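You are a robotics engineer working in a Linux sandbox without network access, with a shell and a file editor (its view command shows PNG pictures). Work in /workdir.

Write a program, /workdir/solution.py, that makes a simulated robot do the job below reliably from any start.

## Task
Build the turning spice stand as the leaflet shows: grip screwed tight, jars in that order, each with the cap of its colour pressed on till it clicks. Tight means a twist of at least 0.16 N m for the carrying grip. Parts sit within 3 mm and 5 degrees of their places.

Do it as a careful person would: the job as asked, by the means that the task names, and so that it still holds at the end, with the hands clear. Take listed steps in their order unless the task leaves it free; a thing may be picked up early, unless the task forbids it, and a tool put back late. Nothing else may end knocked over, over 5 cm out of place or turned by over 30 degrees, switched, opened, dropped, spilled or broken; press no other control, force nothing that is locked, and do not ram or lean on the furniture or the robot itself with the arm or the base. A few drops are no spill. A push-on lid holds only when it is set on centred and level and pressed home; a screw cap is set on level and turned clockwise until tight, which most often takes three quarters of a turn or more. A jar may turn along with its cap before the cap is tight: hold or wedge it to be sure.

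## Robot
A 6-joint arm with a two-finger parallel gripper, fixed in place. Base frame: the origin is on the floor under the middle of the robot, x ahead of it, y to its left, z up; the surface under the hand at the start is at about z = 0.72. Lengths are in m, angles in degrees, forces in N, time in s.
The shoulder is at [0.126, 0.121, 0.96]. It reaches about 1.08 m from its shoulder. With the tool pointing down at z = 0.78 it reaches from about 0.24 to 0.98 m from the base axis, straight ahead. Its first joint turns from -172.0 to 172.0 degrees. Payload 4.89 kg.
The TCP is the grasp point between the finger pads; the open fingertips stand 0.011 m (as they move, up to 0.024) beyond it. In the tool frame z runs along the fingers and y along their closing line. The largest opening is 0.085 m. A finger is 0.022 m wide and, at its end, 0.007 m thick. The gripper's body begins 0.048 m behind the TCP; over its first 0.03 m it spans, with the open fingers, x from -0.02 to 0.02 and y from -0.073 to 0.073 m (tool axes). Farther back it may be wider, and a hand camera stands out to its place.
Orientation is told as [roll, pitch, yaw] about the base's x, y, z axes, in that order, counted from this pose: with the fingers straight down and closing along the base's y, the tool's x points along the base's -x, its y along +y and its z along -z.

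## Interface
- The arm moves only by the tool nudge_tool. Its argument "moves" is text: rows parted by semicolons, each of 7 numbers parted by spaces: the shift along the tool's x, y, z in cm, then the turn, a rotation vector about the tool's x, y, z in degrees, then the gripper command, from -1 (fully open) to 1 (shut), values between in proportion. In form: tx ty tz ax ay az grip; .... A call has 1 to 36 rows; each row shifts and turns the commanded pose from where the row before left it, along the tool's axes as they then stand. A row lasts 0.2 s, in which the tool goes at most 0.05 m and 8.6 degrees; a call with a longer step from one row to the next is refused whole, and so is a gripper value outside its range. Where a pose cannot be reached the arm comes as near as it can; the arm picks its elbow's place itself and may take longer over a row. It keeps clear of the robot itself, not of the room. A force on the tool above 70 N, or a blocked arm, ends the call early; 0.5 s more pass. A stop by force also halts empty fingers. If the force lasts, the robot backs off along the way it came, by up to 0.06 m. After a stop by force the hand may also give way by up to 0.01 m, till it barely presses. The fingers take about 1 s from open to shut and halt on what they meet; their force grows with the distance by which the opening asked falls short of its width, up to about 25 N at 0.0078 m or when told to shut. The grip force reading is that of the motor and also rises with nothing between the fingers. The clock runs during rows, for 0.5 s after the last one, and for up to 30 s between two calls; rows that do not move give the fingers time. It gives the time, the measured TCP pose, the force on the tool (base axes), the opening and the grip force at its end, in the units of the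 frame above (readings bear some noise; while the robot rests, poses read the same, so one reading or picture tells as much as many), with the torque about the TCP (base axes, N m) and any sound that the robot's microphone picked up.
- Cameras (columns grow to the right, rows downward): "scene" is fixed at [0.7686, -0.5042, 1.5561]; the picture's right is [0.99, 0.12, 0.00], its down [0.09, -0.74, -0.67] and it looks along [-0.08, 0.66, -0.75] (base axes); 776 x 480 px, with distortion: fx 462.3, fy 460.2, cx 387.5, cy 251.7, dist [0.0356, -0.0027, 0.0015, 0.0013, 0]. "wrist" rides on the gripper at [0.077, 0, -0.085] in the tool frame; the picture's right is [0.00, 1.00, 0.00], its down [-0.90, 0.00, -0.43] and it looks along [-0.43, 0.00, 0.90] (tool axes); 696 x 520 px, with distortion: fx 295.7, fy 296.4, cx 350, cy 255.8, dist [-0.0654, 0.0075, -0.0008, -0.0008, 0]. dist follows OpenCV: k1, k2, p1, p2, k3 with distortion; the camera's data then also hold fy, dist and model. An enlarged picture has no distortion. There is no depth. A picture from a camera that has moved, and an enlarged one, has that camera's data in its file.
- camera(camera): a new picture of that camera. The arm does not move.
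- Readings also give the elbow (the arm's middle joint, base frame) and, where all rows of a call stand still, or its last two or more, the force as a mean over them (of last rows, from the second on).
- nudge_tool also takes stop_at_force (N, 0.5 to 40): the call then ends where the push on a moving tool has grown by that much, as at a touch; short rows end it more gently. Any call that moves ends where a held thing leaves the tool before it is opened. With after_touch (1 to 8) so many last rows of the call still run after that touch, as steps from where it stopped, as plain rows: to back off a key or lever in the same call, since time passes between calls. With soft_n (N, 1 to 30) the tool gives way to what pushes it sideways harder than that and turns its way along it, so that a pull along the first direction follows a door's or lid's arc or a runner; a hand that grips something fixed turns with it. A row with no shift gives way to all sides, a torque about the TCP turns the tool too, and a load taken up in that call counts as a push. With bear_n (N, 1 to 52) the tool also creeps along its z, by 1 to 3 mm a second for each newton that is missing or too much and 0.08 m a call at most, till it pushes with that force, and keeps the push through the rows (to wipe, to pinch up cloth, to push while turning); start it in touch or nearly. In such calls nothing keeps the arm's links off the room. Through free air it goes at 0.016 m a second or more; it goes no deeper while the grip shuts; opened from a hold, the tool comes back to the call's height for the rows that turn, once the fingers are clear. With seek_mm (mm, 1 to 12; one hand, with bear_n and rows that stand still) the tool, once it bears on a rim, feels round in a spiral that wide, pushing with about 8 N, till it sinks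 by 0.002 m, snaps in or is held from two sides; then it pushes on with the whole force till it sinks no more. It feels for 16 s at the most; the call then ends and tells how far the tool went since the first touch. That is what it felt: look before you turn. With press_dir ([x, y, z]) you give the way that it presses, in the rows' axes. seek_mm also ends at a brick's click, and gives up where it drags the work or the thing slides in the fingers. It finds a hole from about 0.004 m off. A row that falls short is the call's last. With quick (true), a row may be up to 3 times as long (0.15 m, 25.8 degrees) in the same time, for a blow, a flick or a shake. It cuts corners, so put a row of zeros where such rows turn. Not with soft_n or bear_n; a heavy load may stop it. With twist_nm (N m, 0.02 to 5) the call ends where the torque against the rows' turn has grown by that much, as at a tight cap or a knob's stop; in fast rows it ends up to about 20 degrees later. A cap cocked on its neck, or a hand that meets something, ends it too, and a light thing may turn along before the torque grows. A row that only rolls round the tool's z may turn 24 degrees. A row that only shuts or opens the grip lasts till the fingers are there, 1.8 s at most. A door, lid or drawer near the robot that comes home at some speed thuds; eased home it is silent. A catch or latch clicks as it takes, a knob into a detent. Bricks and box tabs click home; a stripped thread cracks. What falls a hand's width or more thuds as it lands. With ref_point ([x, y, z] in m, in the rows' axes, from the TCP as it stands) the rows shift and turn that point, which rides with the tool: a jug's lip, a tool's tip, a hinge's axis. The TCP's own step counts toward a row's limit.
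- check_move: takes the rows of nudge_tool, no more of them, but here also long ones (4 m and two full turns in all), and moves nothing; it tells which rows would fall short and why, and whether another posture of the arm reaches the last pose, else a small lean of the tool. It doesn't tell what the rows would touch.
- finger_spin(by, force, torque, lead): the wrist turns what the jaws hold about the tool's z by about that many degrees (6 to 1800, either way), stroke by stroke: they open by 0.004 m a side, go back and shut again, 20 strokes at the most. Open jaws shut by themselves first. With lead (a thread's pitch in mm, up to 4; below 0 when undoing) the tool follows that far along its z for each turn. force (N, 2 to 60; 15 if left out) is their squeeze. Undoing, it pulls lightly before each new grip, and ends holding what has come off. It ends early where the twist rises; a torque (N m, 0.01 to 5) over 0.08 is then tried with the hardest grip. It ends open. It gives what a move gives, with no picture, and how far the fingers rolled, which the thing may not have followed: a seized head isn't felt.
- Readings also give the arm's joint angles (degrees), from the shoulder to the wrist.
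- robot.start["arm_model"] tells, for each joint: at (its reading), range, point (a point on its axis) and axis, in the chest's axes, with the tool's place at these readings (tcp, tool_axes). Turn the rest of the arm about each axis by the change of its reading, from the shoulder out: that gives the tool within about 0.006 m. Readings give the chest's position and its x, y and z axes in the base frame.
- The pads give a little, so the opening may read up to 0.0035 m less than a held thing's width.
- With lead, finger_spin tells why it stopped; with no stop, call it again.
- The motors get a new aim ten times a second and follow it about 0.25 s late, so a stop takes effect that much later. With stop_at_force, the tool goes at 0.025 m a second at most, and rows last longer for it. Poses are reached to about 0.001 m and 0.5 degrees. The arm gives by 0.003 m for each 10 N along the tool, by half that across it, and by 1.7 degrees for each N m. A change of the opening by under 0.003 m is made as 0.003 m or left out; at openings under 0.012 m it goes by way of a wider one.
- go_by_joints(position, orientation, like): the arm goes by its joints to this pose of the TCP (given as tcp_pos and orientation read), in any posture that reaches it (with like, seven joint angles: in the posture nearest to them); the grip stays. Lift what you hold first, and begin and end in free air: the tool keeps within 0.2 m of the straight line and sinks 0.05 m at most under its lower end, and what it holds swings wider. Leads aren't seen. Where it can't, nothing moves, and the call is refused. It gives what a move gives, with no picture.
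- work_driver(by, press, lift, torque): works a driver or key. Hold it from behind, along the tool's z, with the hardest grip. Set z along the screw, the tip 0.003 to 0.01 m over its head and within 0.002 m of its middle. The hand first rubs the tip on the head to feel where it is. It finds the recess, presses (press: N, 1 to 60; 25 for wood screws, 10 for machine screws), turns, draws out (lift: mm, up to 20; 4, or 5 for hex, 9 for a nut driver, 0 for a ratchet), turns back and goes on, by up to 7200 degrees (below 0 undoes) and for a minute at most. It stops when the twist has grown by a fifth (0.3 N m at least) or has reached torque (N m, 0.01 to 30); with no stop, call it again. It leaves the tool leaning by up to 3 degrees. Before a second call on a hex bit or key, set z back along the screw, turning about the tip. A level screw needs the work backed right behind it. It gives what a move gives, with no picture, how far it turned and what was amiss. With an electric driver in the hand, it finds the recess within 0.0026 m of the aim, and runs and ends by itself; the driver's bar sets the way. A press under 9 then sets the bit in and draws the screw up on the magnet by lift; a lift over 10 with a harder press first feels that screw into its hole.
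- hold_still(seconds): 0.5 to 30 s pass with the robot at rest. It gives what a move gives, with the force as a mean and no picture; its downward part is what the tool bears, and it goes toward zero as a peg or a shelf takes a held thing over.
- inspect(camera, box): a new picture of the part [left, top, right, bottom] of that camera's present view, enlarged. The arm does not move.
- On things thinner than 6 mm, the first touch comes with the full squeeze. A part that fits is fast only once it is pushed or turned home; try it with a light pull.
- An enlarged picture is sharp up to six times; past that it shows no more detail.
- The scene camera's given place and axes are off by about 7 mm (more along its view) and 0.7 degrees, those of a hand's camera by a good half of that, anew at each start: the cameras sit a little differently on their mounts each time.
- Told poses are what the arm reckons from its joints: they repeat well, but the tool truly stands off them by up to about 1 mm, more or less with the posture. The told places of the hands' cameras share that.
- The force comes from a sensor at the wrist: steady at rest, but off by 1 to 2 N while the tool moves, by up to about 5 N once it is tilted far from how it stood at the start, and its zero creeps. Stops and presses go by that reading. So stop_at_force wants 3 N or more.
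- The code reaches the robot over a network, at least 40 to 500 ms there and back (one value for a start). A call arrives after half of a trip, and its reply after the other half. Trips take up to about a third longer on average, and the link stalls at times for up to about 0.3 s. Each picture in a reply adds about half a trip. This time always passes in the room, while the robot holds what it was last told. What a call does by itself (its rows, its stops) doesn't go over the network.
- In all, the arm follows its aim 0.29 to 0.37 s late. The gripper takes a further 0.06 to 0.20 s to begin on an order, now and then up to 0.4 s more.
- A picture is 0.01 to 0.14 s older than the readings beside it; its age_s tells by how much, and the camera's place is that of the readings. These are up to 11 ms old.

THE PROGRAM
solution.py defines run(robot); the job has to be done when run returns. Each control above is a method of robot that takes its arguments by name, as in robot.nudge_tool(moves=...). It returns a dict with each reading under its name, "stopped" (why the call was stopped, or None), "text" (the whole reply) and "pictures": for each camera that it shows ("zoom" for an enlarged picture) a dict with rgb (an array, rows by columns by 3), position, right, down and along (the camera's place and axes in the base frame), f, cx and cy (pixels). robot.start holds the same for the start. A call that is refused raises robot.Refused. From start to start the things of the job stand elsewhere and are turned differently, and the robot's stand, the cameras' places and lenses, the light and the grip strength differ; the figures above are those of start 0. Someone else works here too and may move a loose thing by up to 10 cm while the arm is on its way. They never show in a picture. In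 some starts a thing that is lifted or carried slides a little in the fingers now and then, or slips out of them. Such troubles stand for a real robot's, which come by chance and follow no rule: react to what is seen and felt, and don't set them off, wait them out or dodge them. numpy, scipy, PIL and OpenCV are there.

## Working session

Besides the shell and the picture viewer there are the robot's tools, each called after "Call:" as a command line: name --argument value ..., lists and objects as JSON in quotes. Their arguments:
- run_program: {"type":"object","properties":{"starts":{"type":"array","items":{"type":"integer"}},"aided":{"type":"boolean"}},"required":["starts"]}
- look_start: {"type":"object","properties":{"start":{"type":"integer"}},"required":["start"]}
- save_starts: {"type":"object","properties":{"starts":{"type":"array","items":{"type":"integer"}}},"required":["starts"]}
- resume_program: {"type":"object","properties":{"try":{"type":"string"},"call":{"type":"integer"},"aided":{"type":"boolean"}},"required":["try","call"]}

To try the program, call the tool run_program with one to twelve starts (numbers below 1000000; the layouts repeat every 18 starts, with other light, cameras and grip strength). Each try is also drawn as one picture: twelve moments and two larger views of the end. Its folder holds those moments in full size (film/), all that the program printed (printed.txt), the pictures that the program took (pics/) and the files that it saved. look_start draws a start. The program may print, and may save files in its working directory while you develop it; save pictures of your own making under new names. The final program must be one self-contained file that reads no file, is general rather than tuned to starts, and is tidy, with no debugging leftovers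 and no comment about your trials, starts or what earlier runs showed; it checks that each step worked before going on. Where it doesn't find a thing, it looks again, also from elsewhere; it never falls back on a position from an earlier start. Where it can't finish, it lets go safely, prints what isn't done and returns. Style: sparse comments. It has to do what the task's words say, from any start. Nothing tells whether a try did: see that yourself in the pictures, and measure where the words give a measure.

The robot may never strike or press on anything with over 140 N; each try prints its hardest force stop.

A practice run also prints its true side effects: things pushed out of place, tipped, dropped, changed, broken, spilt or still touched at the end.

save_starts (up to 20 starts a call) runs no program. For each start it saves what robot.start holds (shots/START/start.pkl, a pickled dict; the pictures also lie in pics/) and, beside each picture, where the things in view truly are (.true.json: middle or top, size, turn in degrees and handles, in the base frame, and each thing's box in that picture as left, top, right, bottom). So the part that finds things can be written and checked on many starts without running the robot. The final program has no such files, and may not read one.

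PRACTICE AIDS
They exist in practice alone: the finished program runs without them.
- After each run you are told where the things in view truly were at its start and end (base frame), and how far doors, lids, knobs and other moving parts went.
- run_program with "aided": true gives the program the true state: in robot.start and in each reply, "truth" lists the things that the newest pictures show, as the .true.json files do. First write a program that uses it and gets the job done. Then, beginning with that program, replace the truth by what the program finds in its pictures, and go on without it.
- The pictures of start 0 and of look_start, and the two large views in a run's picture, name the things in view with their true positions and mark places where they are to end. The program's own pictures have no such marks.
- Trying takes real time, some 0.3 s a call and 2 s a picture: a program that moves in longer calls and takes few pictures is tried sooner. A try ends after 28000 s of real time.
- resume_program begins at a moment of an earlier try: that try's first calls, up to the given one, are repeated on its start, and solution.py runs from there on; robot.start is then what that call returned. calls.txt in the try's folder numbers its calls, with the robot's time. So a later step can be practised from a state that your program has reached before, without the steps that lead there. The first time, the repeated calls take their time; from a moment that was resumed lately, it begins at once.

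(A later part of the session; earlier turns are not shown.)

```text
                                                                                                                                                                                                                                                                                                                                                                                                                                                                                                                                                                                                                                                                                                                                                                                                                                                                                                                                                                                                                                                                                                                                                                                                                                                                                                                                                                                                                                                                                                                                                                                                                                                                                                                                                                                                                                                                                                                                                                                                                                                            
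Traceback (most recent call last):
  File "solution.py", line 729, in run
    try: run2(robot)
         ~~~~^^^^^^^
  File "solution.py", line 753, in run2
    fit_yaw(st,V);print(st.yaw,time.time()-t0,arm.reply['time'])
                                              ~~~~~~~~~^^^^^^^^
KeyError: 'time'

start 16: the program crashed; ended at 30 s after 20 calls; force stops 0; side effects: none; picture: runs/006_start16/film.png
truly, at the start (base frame, m): bearing washer middle [0.729, 0.375, 0.742], turned -45.0 degrees; ball ring middle [0.789, 0.315, 0.743], turned -45.0 degrees; bearing washer middle [0.585, 0.536, 0.742], turned -45.0 degrees; turntable middle [0.33, 0.46, 0.748], turned 144.0 degrees; brass collar middle [0.453, 0.676, 0.736], turned -37.0 degrees; salt jar middle [0.931, 0.089, 0.758], turned 46.0 degrees; pepper jar middle [0.98, 0.281, 0.741], turned 143.0 degrees; chilli jar middle [0.884, 0.132, 0.758], turned -20.0 degrees; curry jar middle [0.85, 0.27, 0.758], turned -103.0 degrees; thyme jar middle [0.643, 0.473, 0.758], turned -37.0 degrees; ginger jar middle [1.075, -0.026, 0.741], turned 49.0 degrees; toothpick jar middle [1.027, 0.113, 0.758], turned -157.0 degrees; carrying grip middle [0.605, 0.605, 0.738], turned 42.0 degrees; white jar cap middle [0.814, -0.009, 0.736], turned -134.0 degrees; black jar cap middle [0.677, 0.064, 0.736], turned -91.0 degrees; red jar cap middle [0.696, -0.026, 0.728], turned -4.0 degrees
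truly, at the end (base frame, m): bearing washer middle [0.729, 0.375, 0.742], turned -45.0 degrees; ball ring middle [0.789, 0.315, 0.743], turned -45.0 degrees; bearing washer middle [0.585, 0.536, 0.742], turned -45.0 degrees; turntable middle [0.33, 0.46, 0.748], turned 144.0 degrees; brass collar middle [0.453, 0.676, 0.736], turned -37.0 degrees; salt jar middle [0.931, 0.089, 0.758], turned 46.0 degrees; pepper jar middle [0.98, 0.281, 0.741], turned 143.0 degrees; chilli jar middle [0.884, 0.132, 0.758], turned -20.0 degrees; curry jar middle [0.85, 0.27, 0.758], turned -103.0 degrees; thyme jar middle [0.643, 0.473, 0.758], turned -37.0 degrees; ginger jar middle [1.075, -0.026, 0.741], turned 49.0 degrees; toothpick jar middle [1.027, 0.113, 0.758], turned -157.0 degrees; carrying grip middle [0.605, 0.605, 0.738], turned 42.0 degrees; white jar cap middle [0.814, -0.009, 0.736], turned -134.0 degrees; black jar cap middle [0.677, 0.064, 0.736], turned -91.0 degrees; red jar cap middle [0.696, -0.026, 0.728], turned -4.0 degrees
                                                                                                                                                                                                                                                                                                                                                                                                                                                                                                                                                                                                                                                                                                                                                                                                                                                                                                                                                                                                                                                                                                                                                                                                                                                                                                                                                                                                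                                                                                                                                                                                                                                                                                                                                                                                                                                                                                                                                                                                                                                                            
Traceback (most recent call last):
  File "solution.py", line 729, in run
    try: run2(robot)
         ~~~~^^^^^^^
  File "solution.py", line 753, in run2
    fit_yaw(st,V);print(st.yaw,time.time()-t0,arm.reply['time'])
                                              ~~~~~~~~~^^^^^^^^
KeyError: 'time'
```

```bash
cd /workdir; for d in runs/0{06,07,08,09,10,11,12,13,14}_*; do echo $d; cut -c1-250 $d/printed.txt | grep -v '^ *$' | grep -v dict_keys; done; head -1 runs/006*/printed.txt
```

```text
runs/006_start0
0.7041777968406677 0.6716606616973877 -45.366023315129496 [0.50113766]
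[0.83297383] [ 1.7366428  -1.4687964  -4.77370686] [ 0.13681677 -0.12481694 -0.26206223] [0.60797333 0.19858829 0.72749458]
Traceback (most recent call last):
  File "solution.py", line 729, in run
    try: run2(robot)
         ~~~~^^^^^^^
  File "solution.py", line 753, in run2
    fit_yaw(st,V);print(st.yaw,time.time()-t0,arm.reply['time'])
                                              ~~~~~~~~~^^^^^^^^
KeyError: 'time'
runs/006_start10
0.7814777493476868 0.7651485800743103 -45.65648073246966 [0.78766594]
[0.88065746] [-1.7426186  -1.27203643  4.5587725 ] [ 0.2584664  -0.18272807  0.17373472] [0.67842738 0.34002693 0.72741006]
Traceback (most recent call last):
  File "solution.py", line 729, in run
    try: run2(robot)
         ~~~~^^^^^^^
  File "solution.py", line 753, in run2
    fit_yaw(st,V);print(st.yaw,time.time()-t0,arm.reply['time'])
                                              ~~~~~~~~~^^^^^^^^
KeyError: 'time'
runs/006_start13
0.7966652512550354 0.7891390919685364 -45.51012536799155 [0.56280097]
[0.67429656] [-4.9099842   1.90365735  5.81189682] [-0.38823706 -0.06983241 -0.45368435] [0.64526119 0.30244438 0.72726431]
Traceback (most recent call last):
  File "solution.py", line 729, in run
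    try: run2(robot)
         ~~~~^^^^^^^
  File "solution.py", line 753, in run2
    fit_yaw(st,V);print(st.yaw,time.time()-t0,arm.reply['time'])
                                              ~~~~~~~~~^^^^^^^^
KeyError: 'time'
runs/006_start16
0.7312248945236206 0.6932111382484436 -44.7239427207067 [0.66319799]
[0.77684183] [-0.0159477  -2.40374359 -0.66007776] [-0.30630303 -0.60036209 -0.20200137] [0.64443812 0.23293454 0.72670373]
Traceback (most recent call last):
  File "solution.py", line 729, in run
    try: run2(robot)
         ~~~~^^^^^^^
  File "solution.py", line 753, in run2
    fit_yaw(st,V);print(st.yaw,time.time()-t0,arm.reply['time'])
                                              ~~~~~~~~~^^^^^^^^
KeyError: 'time'
runs/006_start2
0.6823469996452332 0.6762879490852356 -45.098874902489776 [0.82224854]
[0.86585925] [-2.12326014 -1.7865176  -0.77057382] [ 0.07534543 -0.12208301 -0.50794849] [0.46709937 0.26924478 0.72758623]
Traceback (most recent call last):
  File "solution.py", line 729, in run
    try: run2(robot)
         ~~~~^^^^^^^
  File "solution.py", line 753, in run2
    fit_yaw(st,V);print(st.yaw,time.time()-t0,arm.reply['time'])
                                              ~~~~~~~~~^^^^^^^^
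KeyError: 'time'
runs/006_start3
0.702869176864624 0.6275420188903809 -51.51036886743738 [0.77648022]
[0.83223609] [ 0.47052957  0.99180932 -2.89359054] [ 0.10565294 -0.08377796  0.19026955] [0.67928213 0.19967752 0.7270269 ]
Traceback (most recent call last):
  File "solution.py", line 729, in run
    try: run2(robot)
         ~~~~^^^^^^^
  File "solution.py", line 753, in run2
    fit_yaw(st,V);print(st.yaw,time.time()-t0,arm.reply['time'])
                                              ~~~~~~~~~^^^^^^^^
KeyError: 'time'
runs/006_start4
0.7176322937011719 0.6397132873535156 -43.88167974918169 [0.25830389]
[0.84121547] [ 3.77138635  2.97630281 -9.99341488] [-0.02101369 -0.2252582   0.22184959] [0.57273719 0.23347047 0.72744605]
Traceback (most recent call last):
  File "solution.py", line 729, in run
    try: run2(robot)
         ~~~~^^^^^^^
  File "solution.py", line 753, in run2
    fit_yaw(st,V);print(st.yaw,time.time()-t0,arm.reply['time'])
                                              ~~~~~~~~~^^^^^^^^
KeyError: 'time'
runs/006_start5
0.6673902273178101 0.7501582503318787 -45.83907824562993 [0.76956342]
[0.83235075] [0.35664828 0.80333891 2.53233649] [-0.11101312  0.43563148 -0.18554214] [0.53809008 0.26862045 0.7274703 ]
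Traceback (most recent call last):
  File "solution.py", line 729, in run
    try: run2(robot)
         ~~~~^^^^^^^
  File "solution.py", line 753, in run2
    fit_yaw(st,V);print(st.yaw,time.time()-t0,arm.reply['time'])
                                              ~~~~~~~~~^^^^^^^^
KeyError: 'time'
runs/006_start9
0.5489179491996765 0.7575697898864746 -45.330487620950535 [0.82758728]
[0.86544586] [ 2.4371595   0.07995792 -0.14584389] [ 0.22272845 -0.03585262 -0.3328454 ] [0.64397625 0.16264    0.72605137]
Traceback (most recent call last):
  File "solution.py", line 729, in run
    try: run2(robot)
         ~~~~^^^^^^^
  File "solution.py", line 753, in run2
    fit_yaw(st,V);print(st.yaw,time.time()-t0,arm.reply['time'])
                                              ~~~~~~~~~^^^^^^^^
KeyError: 'time'
runs/007_*
runs/008_*
runs/009_*
runs/010_*
runs/011_*
runs/012_*
runs/013_*
runs/014_*
==> runs/006_start0/printed.txt <==
dict_keys(['stopped', 'text', 'taken', 'truth', 'pictures'])

==> runs/006_start10/printed.txt <==
dict_keys(['stopped', 'text', 'taken', 'truth', 'pictures'])

==> runs/006_start13/printed.txt <==
dict_keys(['stopped', 'text', 'taken', 'truth', 'pictures'])

==> runs/006_start16/printed.txt <==
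dict_keys(['stopped', 'text', 'taken', 'truth', 'pictures'])

==> runs/006_start2/printed.txt <==
dict_keys(['stopped', 'text', 'taken', 'truth', 'pictures'])

==> runs/006_start3/printed.txt <==
dict_keys(['stopped', 'text', 'taken', 'truth', 'pictures'])

==> runs/006_start4/printed.txt <==
dict_keys(['stopped', 'text', 'taken', 'truth', 'pictures'])

==> runs/006_start5/printed.txt <==
dict_keys(['stopped', 'text', 'taken', 'truth', 'pictures'])

==> runs/006_start9/printed.txt <==
dict_keys(['stopped', 'text', 'taken', 'truth', 'pictures'])cut: 'runs/007_*/printed.txt': No such file or directory
cut: 'runs/008_*/printed.txt': No such file or directory
cut: 'runs/009_*/printed.txt': No such file or directory
cut: 'runs/010_*/printed.txt': No such file or directory
cut: 'runs/011_*/printed.txt': No such file or directory
cut: 'runs/012_*/printed.txt': No such file or directory
cut: 'runs/013_*/printed.txt': No such file or directory
cut: 'runs/014_*/printed.txt': No such file or directory
```

```bash
cd /workdir && ls . src dev runs && wc -l src/*.py dev/*.py && cat src/a_core.py src/b_arm.py src/b_hand.py
```

```text
.:
dev
pics
runs
shots
solution.py
src
start0

dev:
a.png
b.png
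build.sh
c.png
cal.py
cal2.py
cal3.py
e1.py
e2.py
e3.py
hand.py
k.py
m0.png
m1.png
m14.npy
m2.png
mont.py
rect.py
st.py
tr.py
util.py

runs:
002_start6
003_start14
004_start14
005_start14
006_start0
006_start10
006_start13
006_start16
006_start2
006_start3
006_start4
006_start5
006_start9

src:
a_core.py
b_arm.py
b_hand.py
c_shapes.py
d_view.py
e_station.py
f_motion.py
  139 src/a_core.py
   71 src/b_arm.py
   37 src/b_hand.py
  103 src/c_shapes.py
  142 src/d_view.py
  128 src/e_station.py
  105 src/f_motion.py
   15 dev/cal.py
   25 dev/cal2.py
   20 dev/cal3.py
   51 dev/e1.py
  117 dev/e2.py
   29 dev/e3.py
   14 dev/hand.py
   15 dev/k.py
   11 dev/mont.py
   20 dev/rect.py
    8 dev/st.py
    9 dev/tr.py
   52 dev/util.py
 1111 total
"""Builds the turning spice stand: bearing, turntable, collar, grip, jars and caps."""
import functools
import itertools

import cv2
import numpy as np
from scipy.spatial.transform import Rotation

UP = np.array([0.0, 0.0, 1.0])
FINGERS_DOWN = np.diag([-1.0, 1.0, -1.0])
MAX_OPENING = 0.085


class Trouble(Exception):
    """A step did not work."""


# ---------------------------------------------------------------- geometry

def unit(v):
    v = np.asarray(v, float)
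    return v / np.maximum(np.linalg.norm(v, axis=-1, keepdims=True), 1e-12)


def norm(v):
    return float(np.linalg.norm(v))


def turn(vector):
    return cv2.Rodrigues(np.asarray(vector, float))[0]


def heading(degrees):
    return np.array([np.cos(np.radians(degrees)), np.sin(np.radians(degrees)), 0.0])


def bearing(v):
    return float(np.degrees(np.arctan2(v[1], v[0])))


def flat(v):
    return np.array([v[0], v[1], 0.0])


def at_height(p, z):
    return np.array([p[0], p[1], z])


def wrap(degrees):
    return (degrees + 180.0) % 360.0 - 180.0


def angle(a, b):
    return float(np.degrees(np.arccos(np.clip(unit(a) @ unit(b), -1, 1))))


def swing(a, b):
    """The smallest rotation that takes direction a to direction b."""
    axis = np.cross(a, b)
    if norm(axis) < 1e-9:
        axis = across(a)[0]
    return turn(unit(axis) * np.radians(angle(a, b)))


def across(axis):
    first = unit(np.cross(axis, UP if abs(axis[2]) < 0.8 else [1.0, 0.0, 0.0]))
    return first, np.cross(axis, first)


def tool_axes(z, x):
    z = unit(z)
    x = unit(x - z * (x @ z))
    return np.column_stack([x, np.cross(z, x), z])


def hanging(side):
    """Fingers straight down, the camera towards the heading `side`."""
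    return tool_axes(-UP, heading(side))


def finger_reach(width):
    """How far the fingertips stand beyond the TCP at this opening."""
    return float(np.sqrt(0.0571 ** 2 - (width / 2 - 0.0049) ** 2) - 0.0325)


# ---------------------------------------------------------------- arm

class Kinematics:
    """Closed-form model of the arm, with its lengths taken from the robot's own description."""

    def __init__(self, start):
        model = start["arm_model"]
        points = np.array(model["point"]) + start["chest position"]
        tcp = np.array(model["tcp"]) + start["chest position"]
        left, last = np.array(model["axis"][1]), np.array(model["axis"][6])

        def planar(v):
            return norm(v - left * (v @ left))

        self.origin = points[0]
        self.upper = planar(points[3] - points[1])
        self.fore = planar(points[4] - points[3])
        self.offset = (points[5] - points[0]) @ left
        self.link = abs((points[6] - points[5]) @ model["axis"][5])
        self.hand = (tcp - points[5]) @ last
        self.limits = np.array(model["range"])[[0, 1, 3, 4, 5, 6]]

    def solve(self, p, z):
        """Five joint angles, the tool's axes at zero roll and the arm's joints' places; or None."""
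        wrist = p - self.hand * z
        rel = wrist - self.origin
        radius = np.hypot(rel[0], rel[1])
        if radius < self.offset + 0.05:
            return None
        q1 = bearing(rel) - np.degrees(np.arcsin(self.offset / radius))
        out, left = heading(q1), heading(q1 + 90)
        link = unit(np.cross(left, z)) * -1.0
        knuckle = wrist - self.link * link
        u, h = (knuckle - self.origin) @ out, knuckle[2] - self.origin[2]
        bend = (u * u + h * h - self.upper ** 2 - self.fore ** 2) / (2 * self.upper * self.fore)
        if abs(bend) >= 1:
            return None
        q3 = np.arccos(bend)
        q2 = np.arctan2(u, h) - np.arctan2(self.fore * np.sin(q3), self.upper + self.fore * np.cos(q3))
        pitch = np.arctan2(link[2], link @ out)
        q5 = np.arccos(np.clip(z @ left, -1, 1))
        joints = np.array([q1, *np.degrees([q2, q3, q2 + q3 + pitch, q5])])
        elbow = self.origin + self.upper * (np.sin(q2) * out + np.cos(q2) * UP)
        return joints, tool_axes(z, -link), (elbow, knuckle - self.offset * left, knuckle, wrist)

    def joints(self, p, axes, margin=4.0):
        """All six joint angles for a pose, or None where it is out of reach."""
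        found = self.solve(p, axes[:, 2])
        if found is None:
            return None
        zero = found[1]
        q = np.append(found[0], np.degrees(np.arctan2(axes[:, 0] @ zero[:, 1], axes[:, 0] @ zero[:, 0])))
        inside = (q > self.limits[:, 0] + margin) & (q < self.limits[:, 1] - margin)
        return q if inside.all() and q[2] > 3 * margin else None


class Arm:
    """Moves the hand and keeps the latest readings."""

    def __init__(self, robot):
        self.robot = robot
        self.model = Kinematics(robot.start)
        self.note(robot.start)
        self.opening = MAX_OPENING

    def note(self, reply):
        self.reply = reply
        if "tcp_pos" not in reply:
            return reply
        self.p = np.array(reply["tcp_pos"], float)
        self.axes = Rotation.from_euler("xyz", reply["orientation"], degrees=True).as_matrix() @ FINGERS_DOWN
        self.width = reply["gripper_width"]
        self.force = np.array(reply.get("mean force", reply["ft_force"]), float)
        return reply

    def send(self, poses, pause=0, **options):
        """Runs through the poses, one row each, and then stands for `pause` rows."""
        grip = 1 - 2 * np.clip(self.opening, 0, MAX_OPENING) / MAX_OPENING
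        poses = list(poses)
        poses += [poses[-1] if poses else (self.p, self.axes)] * pause
        while poses:
            p, axes, rows = self.p, self.axes, []
            for q, frame in poses[:36]:
                shift = axes.T @ (q - p) * 100
                spin = Rotation.from_matrix(axes.T @ frame).as_rotvec(degrees=True)
                rows.append(" ".join(f"{v:.4f}" for v in (*shift, *spin, grip)))
                p, axes = q, frame
            poses = poses[36:]
            if self.note(self.robot.nudge_tool(moves="; ".join(rows), **options))["stopped"]:
                break
        return self.reply

    def line(self, start, goal, step):
        """Poses along a straight line, with the roll taking the way that its joint allows."""
        (p0, a0), (p1, a1) = start, goal
        ends = [self.model.joints(*pose, margin=-1.0) for pose in (start, goal)]
        if ends[0] is None or ends[1] is None:
            raise Trouble("a pose is out of reach")
        tip = Rotation.from_matrix(swing(a0[:, 2], a1[:, 2])).as_rotvec() * (angle(a0[:, 2], a1[:, 2]) > 1e-3)
        count = max(1, int(np.ceil(norm(p1 - p0) / step)))
        while True:
            poses = []
            for s in np.arange(1, count + 1) / count:
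                p = p0 + s * (p1 - p0)
                found = self.model.solve(p, turn(s * tip) @ a0[:, 2])
                if found is None:
                    raise Trouble("the way leads out of reach")
                roll = np.radians(ends[0][5] + s * (ends[1][5] - ends[0][5]))
                poses.append((p, found[1] @ turn(UP * roll)))
            frames = [a0] + [frame for _, frame in poses]
            worst = max(norm(cv2.Rodrigues(a.T @ b)[0]) for a, b in zip(frames, frames[1:]))
            if worst < np.radians(8.0):
                return poses
            count = int(count * worst / np.radians(7.8)) + 1

    def go(self, *goals, step=0.045, pause=0, **options):
        poses, start = [], (self.p, self.axes)
        for goal in goals:
            poses += poses[-1:] + self.line(start, goal, step)
            start = goal
        return self.send(poses, pause, **options)

    def set_opening(self, width):
        self.opening = width
        return self.send([], 2)


def bar(start, end, thickness, xs, spacing):
    """Points on the four long edges and the ends of a bar that lies in the tool's y-z plane."""
    start, end = np.array(start), np.array(end)
    side = unit(end - start)[::-1] * [1, -1] * thickness / 2

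    def steps(low, high, length):
        return np.linspace(low, high, int(np.ceil(length / spacing)) + 1)

    s, t, x = np.meshgrid(steps(0, 1, norm(end - start)), steps(-1, 1, thickness), steps(*xs, xs[1] - xs[0]))
    outer = (s % 1 == 0) | (np.abs(t) == 1) | (x == xs[0]) | (x == xs[1])
    return np.column_stack([x[outer], start + s[outer, None] * (end - start) + t[outer, None] * side])


@functools.lru_cache(maxsize=None)
def hand_parts(millimetres):
    """The hand at this opening as convex clouds of points in the tool's frame; the pads come first."""
    half, tip = millimetres / 2000, finger_reach(millimetres / 1000)
    joint, heel = (half + 0.0085, tip - 0.0445), (half + 0.0255, tip - 0.051)
    crank = (0.051 + 0.27 * half, -0.069 - 0.5 * half)
    finger = [bar((half + 0.0037, tip), (half + 0.0037, tip - 0.038), 0.0074, (-0.011, 0.011), 0.0075),
              bar((half + 0.0098, tip - 0.006), (half + 0.0098, tip - 0.038), 0.005, (-0.008, 0.008), 0.011),
              bar((half + 0.002, tip - 0.043), (heel[0] + 0.005, heel[1]), 0.014, (-0.0135, 0.0135), 0.015),
              bar(heel, crank, 0.013, (-0.0135, 0.0135), 0.015),
              bar((joint[0] + 0.003, joint[1] + 0.004), (0.0127, -0.075), 0.013, (-0.0195, 0.0195), 0.02)]
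    body = [bar((0, -0.049), (0, -0.075), 0.05, (-0.019, 0.019), 0.013),
            bar((0, -0.072), (0, -0.1), 0.13, (-0.015, 0.015), 0.03),
            bar((0, -0.072), (0, -0.115), 0.044, (-0.062, -0.03), 0.022),
            bar((0, -0.079), (0, -0.118), 0.032, (0.063, 0.104), 0.02)]
    t, z = np.meshgrid(np.radians(np.arange(0, 360, 24)), np.linspace(-0.072, -0.19, 7))
    barrel = np.column_stack([0.039 * np.cos(t.ravel()), 0.041 * np.sin(t.ravel()), z.ravel()])
    return [part * [1, sign, 1] for part in finger for sign in (1, -1)] + body + [barrel]


def hand_points(opening):
    return np.vstack(hand_parts(round(opening * 1000)))
```

```bash
cd /workdir && cat src/c_shapes.py src/d_view.py
```

```text
# ---------------------------------------------------------------- parts

class Shape:
    """A turned part. Lengths are given in mm, as (radius, height over its foot)."""

    def __init__(self, outline, rings, paint=(), hull=None):
        self.outline = np.array(outline, float) / 1000
        self.rings = np.array(rings, float) / 1000
        self.paint = [(low / 1000, high / 1000, colour) for low, high, colour in paint]
        self.radius, self.height = self.outline.max(axis=0)
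        self.hull = np.array(hull, float) / 1000 if hull else [(self.radius, 0.0, self.height)]

    def radius_at(self, h):
        return np.interp(h, self.outline[:, 1], self.outline[:, 0], left=-1.0, right=-1.0)

    def in_sight(self, points, eye):
        steps = np.geomspace(0.0004, 2.2 * max(self.radius, self.height / 2), 22)
        ray = points[:, None] + unit(eye - points)[:, None] * steps[:, None]
        inside = np.hypot(ray[..., 0], ray[..., 1]) < self.radius_at(ray[..., 2]) - 0.00005
        return ~(inside & (ray[..., 2] > 5e-5) & (ray[..., 2] < self.height - 5e-5)).any(axis=1)

    def edges(self, eye, spacing):
        """Points and tangents of the edges seen from `eye`, all in the part's own frame."""
        points, tangents = [], []
        for r, h in self.rings:
            t = np.linspace(0, 2 * np.pi, int(np.clip(2 * np.pi * r / spacing, 8, 120)), endpoint=False)
            points.append(np.column_stack([r * np.cos(t), r * np.sin(t), np.full(len(t), h)]))
            tangents.append(np.column_stack([-np.sin(t), np.cos(t), 0 * t]))
        for (r0, h0), (r1, h1) in zip(self.outline, self.outline[1:]):
            if h1 - h0 < 0.003:
                continue
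            graze = (r0 + (r1 - r0) / (h1 - h0) * (eye[2] - h0)) / max(np.hypot(eye[0], eye[1]), 1e-6)
            if abs(graze) < 1:
                count = int(np.clip((h1 - h0) / spacing, 2, 40))
                s = (np.arange(count)[:, None] + 0.5) / count
                for t in np.arctan2(eye[1], eye[0]) + np.arccos(graze) * np.array([-1, 1]):
                    a, b = (np.array([r * np.cos(t), r * np.sin(t), h]) for r, h in ((r0, h0), (r1, h1)))
                    points.append(a + s * (b - a))
                    tangents.append(np.tile(unit(b - a), (count, 1)))
        points, tangents = np.vstack(points), np.vstack(tangents)
        seen = self.in_sight(points, eye)
        return points[seen], tangents[seen]


BASE = Shape([(80, 0), (80, 9), (78, 10), (6, 15), (6, 88.5), (4, 90), (4, 105), (3, 106)],
             [(80, 1.5), (79.8, 9), (6, 88.5), (3, 106)], hull=[(80, 0, 13), (45, 0, 18), (6, 0, 106)])
WASHER = Shape([(25, 0), (25, 4)], [(25, 0.5), (25, 3.5), (24.5, 4), (6.5, 4)], [(0, 4, "steel")])
BALL_RING = Shape([(25, 0), (25, 6)], [(25, 0.5), (25, 5.5), (24.5, 6), (6.5, 6)], [(0, 6, "brass")])
TURNTABLE = Shape([(100, 0), (100, 8), (15, 8.01), (15, 40)],
                  [(100, 0.5), (100, 7.6), (15, 8.01), (14.8, 39.8), (6.5, 40)], [(0, 40, "grey")],
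                  hull=[(100, 0, 17), (15, 0, 40)])
POCKET = Shape([(25.5, 0), (25.5, 9)], [(25.5, 0.2), (25.4, 8.3), (22.1, 8.3)])
COLLAR = Shape([(13, 0), (13, 16)], [(13, 0.5), (13, 15.5), (12.5, 16), (6.5, 16), (6.5, 0)],
               [(0, 16, "brass")])
GRIP = Shape([(12, 0), (12, 16), (10.6, 26), (14.5, 42), (14.8, 69), (9.5, 78)],
             [(12, 0.3), (12, 16), (9.5, 78), (4, 0)], [(0, 16, "brass"), (16, 78, "brown")],
             hull=[(12, 0, 34), (15, 34, 78)])
JAR = Shape([(21, 0), (21, 49.5), (17, 50), (17, 58.5), (16, 60)],
            [(21, 1), (21.2, 24), (21.2, 44), (17, 50.5), (17, 58.7), (16, 60), (1.9, 60)],
            [(24, 44, "own"), (51, 60, "own")], hull=[(21, 0, 50), (17, 0, 60)])
CAP = Shape([(21, 0), (21, 14.3), (19.5, 16)], [(21, 0.3), (21, 14.3), (19.5, 16)], [(0, 16, "own")])

DECK, PITCH, SHOULDER = 0.008, 0.073, 0.090


class Thing:
    """A part and where it is: the middle of its foot and the direction of its axis."""

    def __init__(self, name, shape, colour=None, foot=None, axis=UP):
        self.name, self.shape, self.colour = name, shape, colour
        self.foot, self.axis = foot, axis
        self.fitted = False

    def point(self, h):
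        return self.foot + h * self.axis

    @property
    def middle(self):
        return self.point(self.shape.height / 2)

    @property
    def tilt(self):
        return angle(self.axis, UP)

    def moved(self, foot, axis):
        return Thing(self.name, self.shape, self.colour, np.array(foot, float), unit(axis))

    def skin(self):
        """Points on the rims of the thing's hull."""
        first, second = across(self.axis)
        rims = []
        for radius, low, high in self.shape.hull:
            t = np.linspace(0, 2 * np.pi, int(12 + 300 * radius), endpoint=False)[:, None]
            ring = radius * (np.cos(t) * first + np.sin(t) * second)
            rims += [self.point(h) + ring for h in np.linspace(low, high, int((high - low) / 0.02) + 2)]
        return np.vstack(rims)

    def edges(self, eye, spacing):
        frame = np.column_stack([*across(self.axis), self.axis])
        points, tangents = self.shape.edges(frame.T @ (eye - self.foot), spacing)
        return self.foot + points @ frame.T, tangents @ frame.T


# ---------------------------------------------------------------- pictures

class View:
    """A picture without distortion. `hand` is the tool's pose and opening if it rides on the hand."""

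    def __init__(self, picture, hand=None, mount=None):
        self.lens = np.array([[picture["f"], 0, picture["cx"]],
                              [0, picture.get("fy", picture["f"]), picture["cy"]], [0, 0, 1.0]])
        self.distortion = np.array(picture.get("dist", np.zeros(5)), float)
        image = np.asarray(picture["rgb"], np.float32)
        self.size = np.array(image.shape[1::-1])
        self.image = cv2.undistort(image, self.lens, self.distortion) if self.distortion.any() else image
        u, _, v = np.linalg.svd(np.array([picture["right"], picture["down"], picture["along"]], float))
        self.told = np.array(picture["position"], float), u @ v
        self.hand = hand
        self.place(np.zeros(6) if mount is None else mount)
        self.free = np.zeros(image.shape[:2], np.uint8)
        self.free[3:-3, 3:-3] = 1
        self.maps = {}
        if hand is not None:
            self.hide_hand()

    def place(self, mount):
        """Corrects the told camera pose by a shift and a turn in the tool's axes."""
        self.eye, self.axes = self.told
        if self.hand is not None:
            tool = self.hand[1]
            self.eye = self.eye + tool @ mount[:3]
            self.axes = self.axes @ turn(tool @ mount[3:]).T

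    def hide(self, points, grow=3):
        ahead = points[(points - self.eye) @ self.axes[2] > 0.008]
        if len(ahead) > 2:
            hull = cv2.convexHull(self.project(ahead).clip(-9000, 9000).astype(np.int32))
            cv2.fillConvexPoly(self.free, hull, 0)
            cv2.polylines(self.free, [hull], True, 0, grow)

    def hide_hand(self):
        p, axes, opening = self.hand
        parts = hand_parts(round(opening * 1000))
        for part in parts[:-2] + parts[-1:]:
            self.hide(p + part @ axes.T, 5)

    def project(self, points):
        c = (points - self.eye) @ (self.lens @ self.axes).T
        return c[..., :2] / np.maximum(c[..., 2:], 1e-3)

    def scale(self, point):
        """Pixels per metre at this point."""
        return self.lens[0, 0] / max((point - self.eye) @ self.axes[2], 0.02)

    def sample(self, image, pixels):
        rows = pixels.reshape(len(pixels), -1, 2).astype(np.float32)
        values = cv2.remap(image, rows, None, cv2.INTER_LINEAR)
        return values.reshape(pixels.shape[:-1] + image.shape[2:])

    def shows(self, pixels):
        x, y = (np.clip(pixels[..., i] + 0.5, 0, self.size[i] - 1).astype(int) for i in (0, 1))
        return self.free[y, x] > 0

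    def match_edges(self, points, tangents, reach):
        """For each model point: how far off the nearest picture edge lies (m), along which way, how clearly."""
        pixels = self.project(points)
        along = unit(self.project(points + 1e-4 * tangents) - pixels)
        normal = along[:, ::-1] * [1, -1]
        scale = self.scale(points.mean(axis=0))
        span = max(reach * scale, 1.5)
        stride = max(0.5, span / 12)
        offsets = np.arange(-int(span / stride) - 3, int(span / stride) + 4) * stride
        grid = pixels[:, None] + offsets[:, None] * normal[:, None]
        blur = round(max(0.6, 0.8 * stride), 1)
        if blur not in self.maps:
            self.maps[blur] = cv2.GaussianBlur(np.sqrt(self.image + 8) * 20, (0, 0), blur)
        profile = sum(self.sample(self.maps[blur], grid + k * along[:, None]) for k in (-1.5, 0, 1.5)) / 3
        slope = np.linalg.norm(profile[:, 2:] - profile[:, :-2], axis=2) / (2 * stride) * (blur + 0.6)
        left, mid, right = slope[:, :-2], slope[:, 1:-1], slope[:, 2:]
        merit = np.sqrt(mid) * ((mid >= left) & (mid > right)) * np.exp(-(offsets[2:-2] / span) ** 2 * 1.5)
        pick = np.arange(len(points)), merit.argmax(axis=1)
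        bend = np.minimum(left[pick] - 2 * mid[pick] + right[pick], -1e-6)
        found = offsets[2:-2][pick[1]] + stride * np.clip((left[pick] - right[pick]) / (2 * bend), -0.5, 0.5)
        clear = mid[pick] ** 2 / (mid[pick] ** 2 + 4.0 ** 2) * (merit[pick] > 0)
        way = np.stack([((self.project(points + 1e-5 * e) - pixels) * normal).sum(axis=1) for e in np.eye(3)], 1) / 1e-5
        gain = np.linalg.norm(way, axis=1)
        return found / gain, way / gain[:, None], clear, self.shows(grid[:, [0, len(offsets) // 2, -1]]).all(axis=1)


def fit(things, views, reaches, pull=None, mount=None):
    """Moves the things (and the camera's mount, if given) until their edges lie on those of the pictures.

    `pull` gives a thing's priors as rows (six weights for its shift and turn, wanted change).
    Returns, for each thing, the share of its edges that was found in place."""
    size = 6 * len(things) + 6
    for reach in reaches:
        rows, wanted = [np.eye(size) * np.tile([20.0, 20, 20, 1, 1, 1], len(things) + 1)], [np.zeros(size)]
        hits = np.zeros((len(things), 2))
        for (i, thing), view in itertools.product(enumerate(things), views):
            scale = view.scale(thing.middle)
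            points, tangents = thing.edges(view.eye, max(0.001, 3 / scale))
            keep = view.shows(view.project(points))
            if keep.sum() < 6:
                continue
            points = points[keep]
            off, way, clear, seen = view.match_edges(points, tangents[keep], reach)
            spread = max(0.35 * reach, 0.45 / scale)
            weight = seen * np.sqrt(clear) / (1 + (off / spread) ** 2) / (3 * spread)
            block = np.zeros((len(points), size))
            block[:, 6 * i:6 * i + 6] = np.hstack([way, np.cross(points - thing.middle, way)])
            if mount is not None:
                block[:, -6:] = -np.hstack([way @ view.hand[1], np.cross(points - view.eye, way) @ view.hand[1]])
            rows.append(block * weight[:, None])
            wanted.append(off * weight)
            hits[i] += (seen * clear * (np.abs(off) < max(0.0004, 0.8 / scale))).sum(), seen.sum()
        for i, thing in enumerate(things):
            for weights, change in (pull(thing) if pull else []) + [(np.append([0, 0, 0], thing.axis * 1e4), 0.0)]:
                rows.append(np.zeros((1, size)))
                rows[-1][0, 6 * i:6 * i + 6] = weights
                wanted.append([change])
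        step = np.linalg.lstsq(np.vstack(rows), np.concatenate(wanted), rcond=None)[0].reshape(-1, 6)
        for thing, change in zip(things, step):
            middle, thing.axis = thing.middle + change[:3], turn(change[3:]) @ thing.axis
            thing.foot = middle - thing.axis * thing.shape.height / 2
        if mount is not None:
            mount += step[-1]
            for view in views:
                view.place(mount)
    return hits[:, 0] / np.maximum(hits[:, 1], 12)


def keep_at(thing, direction, value, spread):
    """Prior: the thing's middle lies at `value` along the direction."""
    return np.append(direction, [0, 0, 0]) / spread, (value - thing.middle @ direction) / spread


def keep_square(thing, direction, spread):
    """Prior: the thing's axis is at right angles to the direction."""
    return np.append([0, 0, 0], np.cross(thing.axis, direction)) / spread, -(thing.axis @ direction) / spread


def keep_upright(thing, spread=1e-4):
    return [keep_square(thing, direction, spread) for direction in np.eye(3)[:2]]
```

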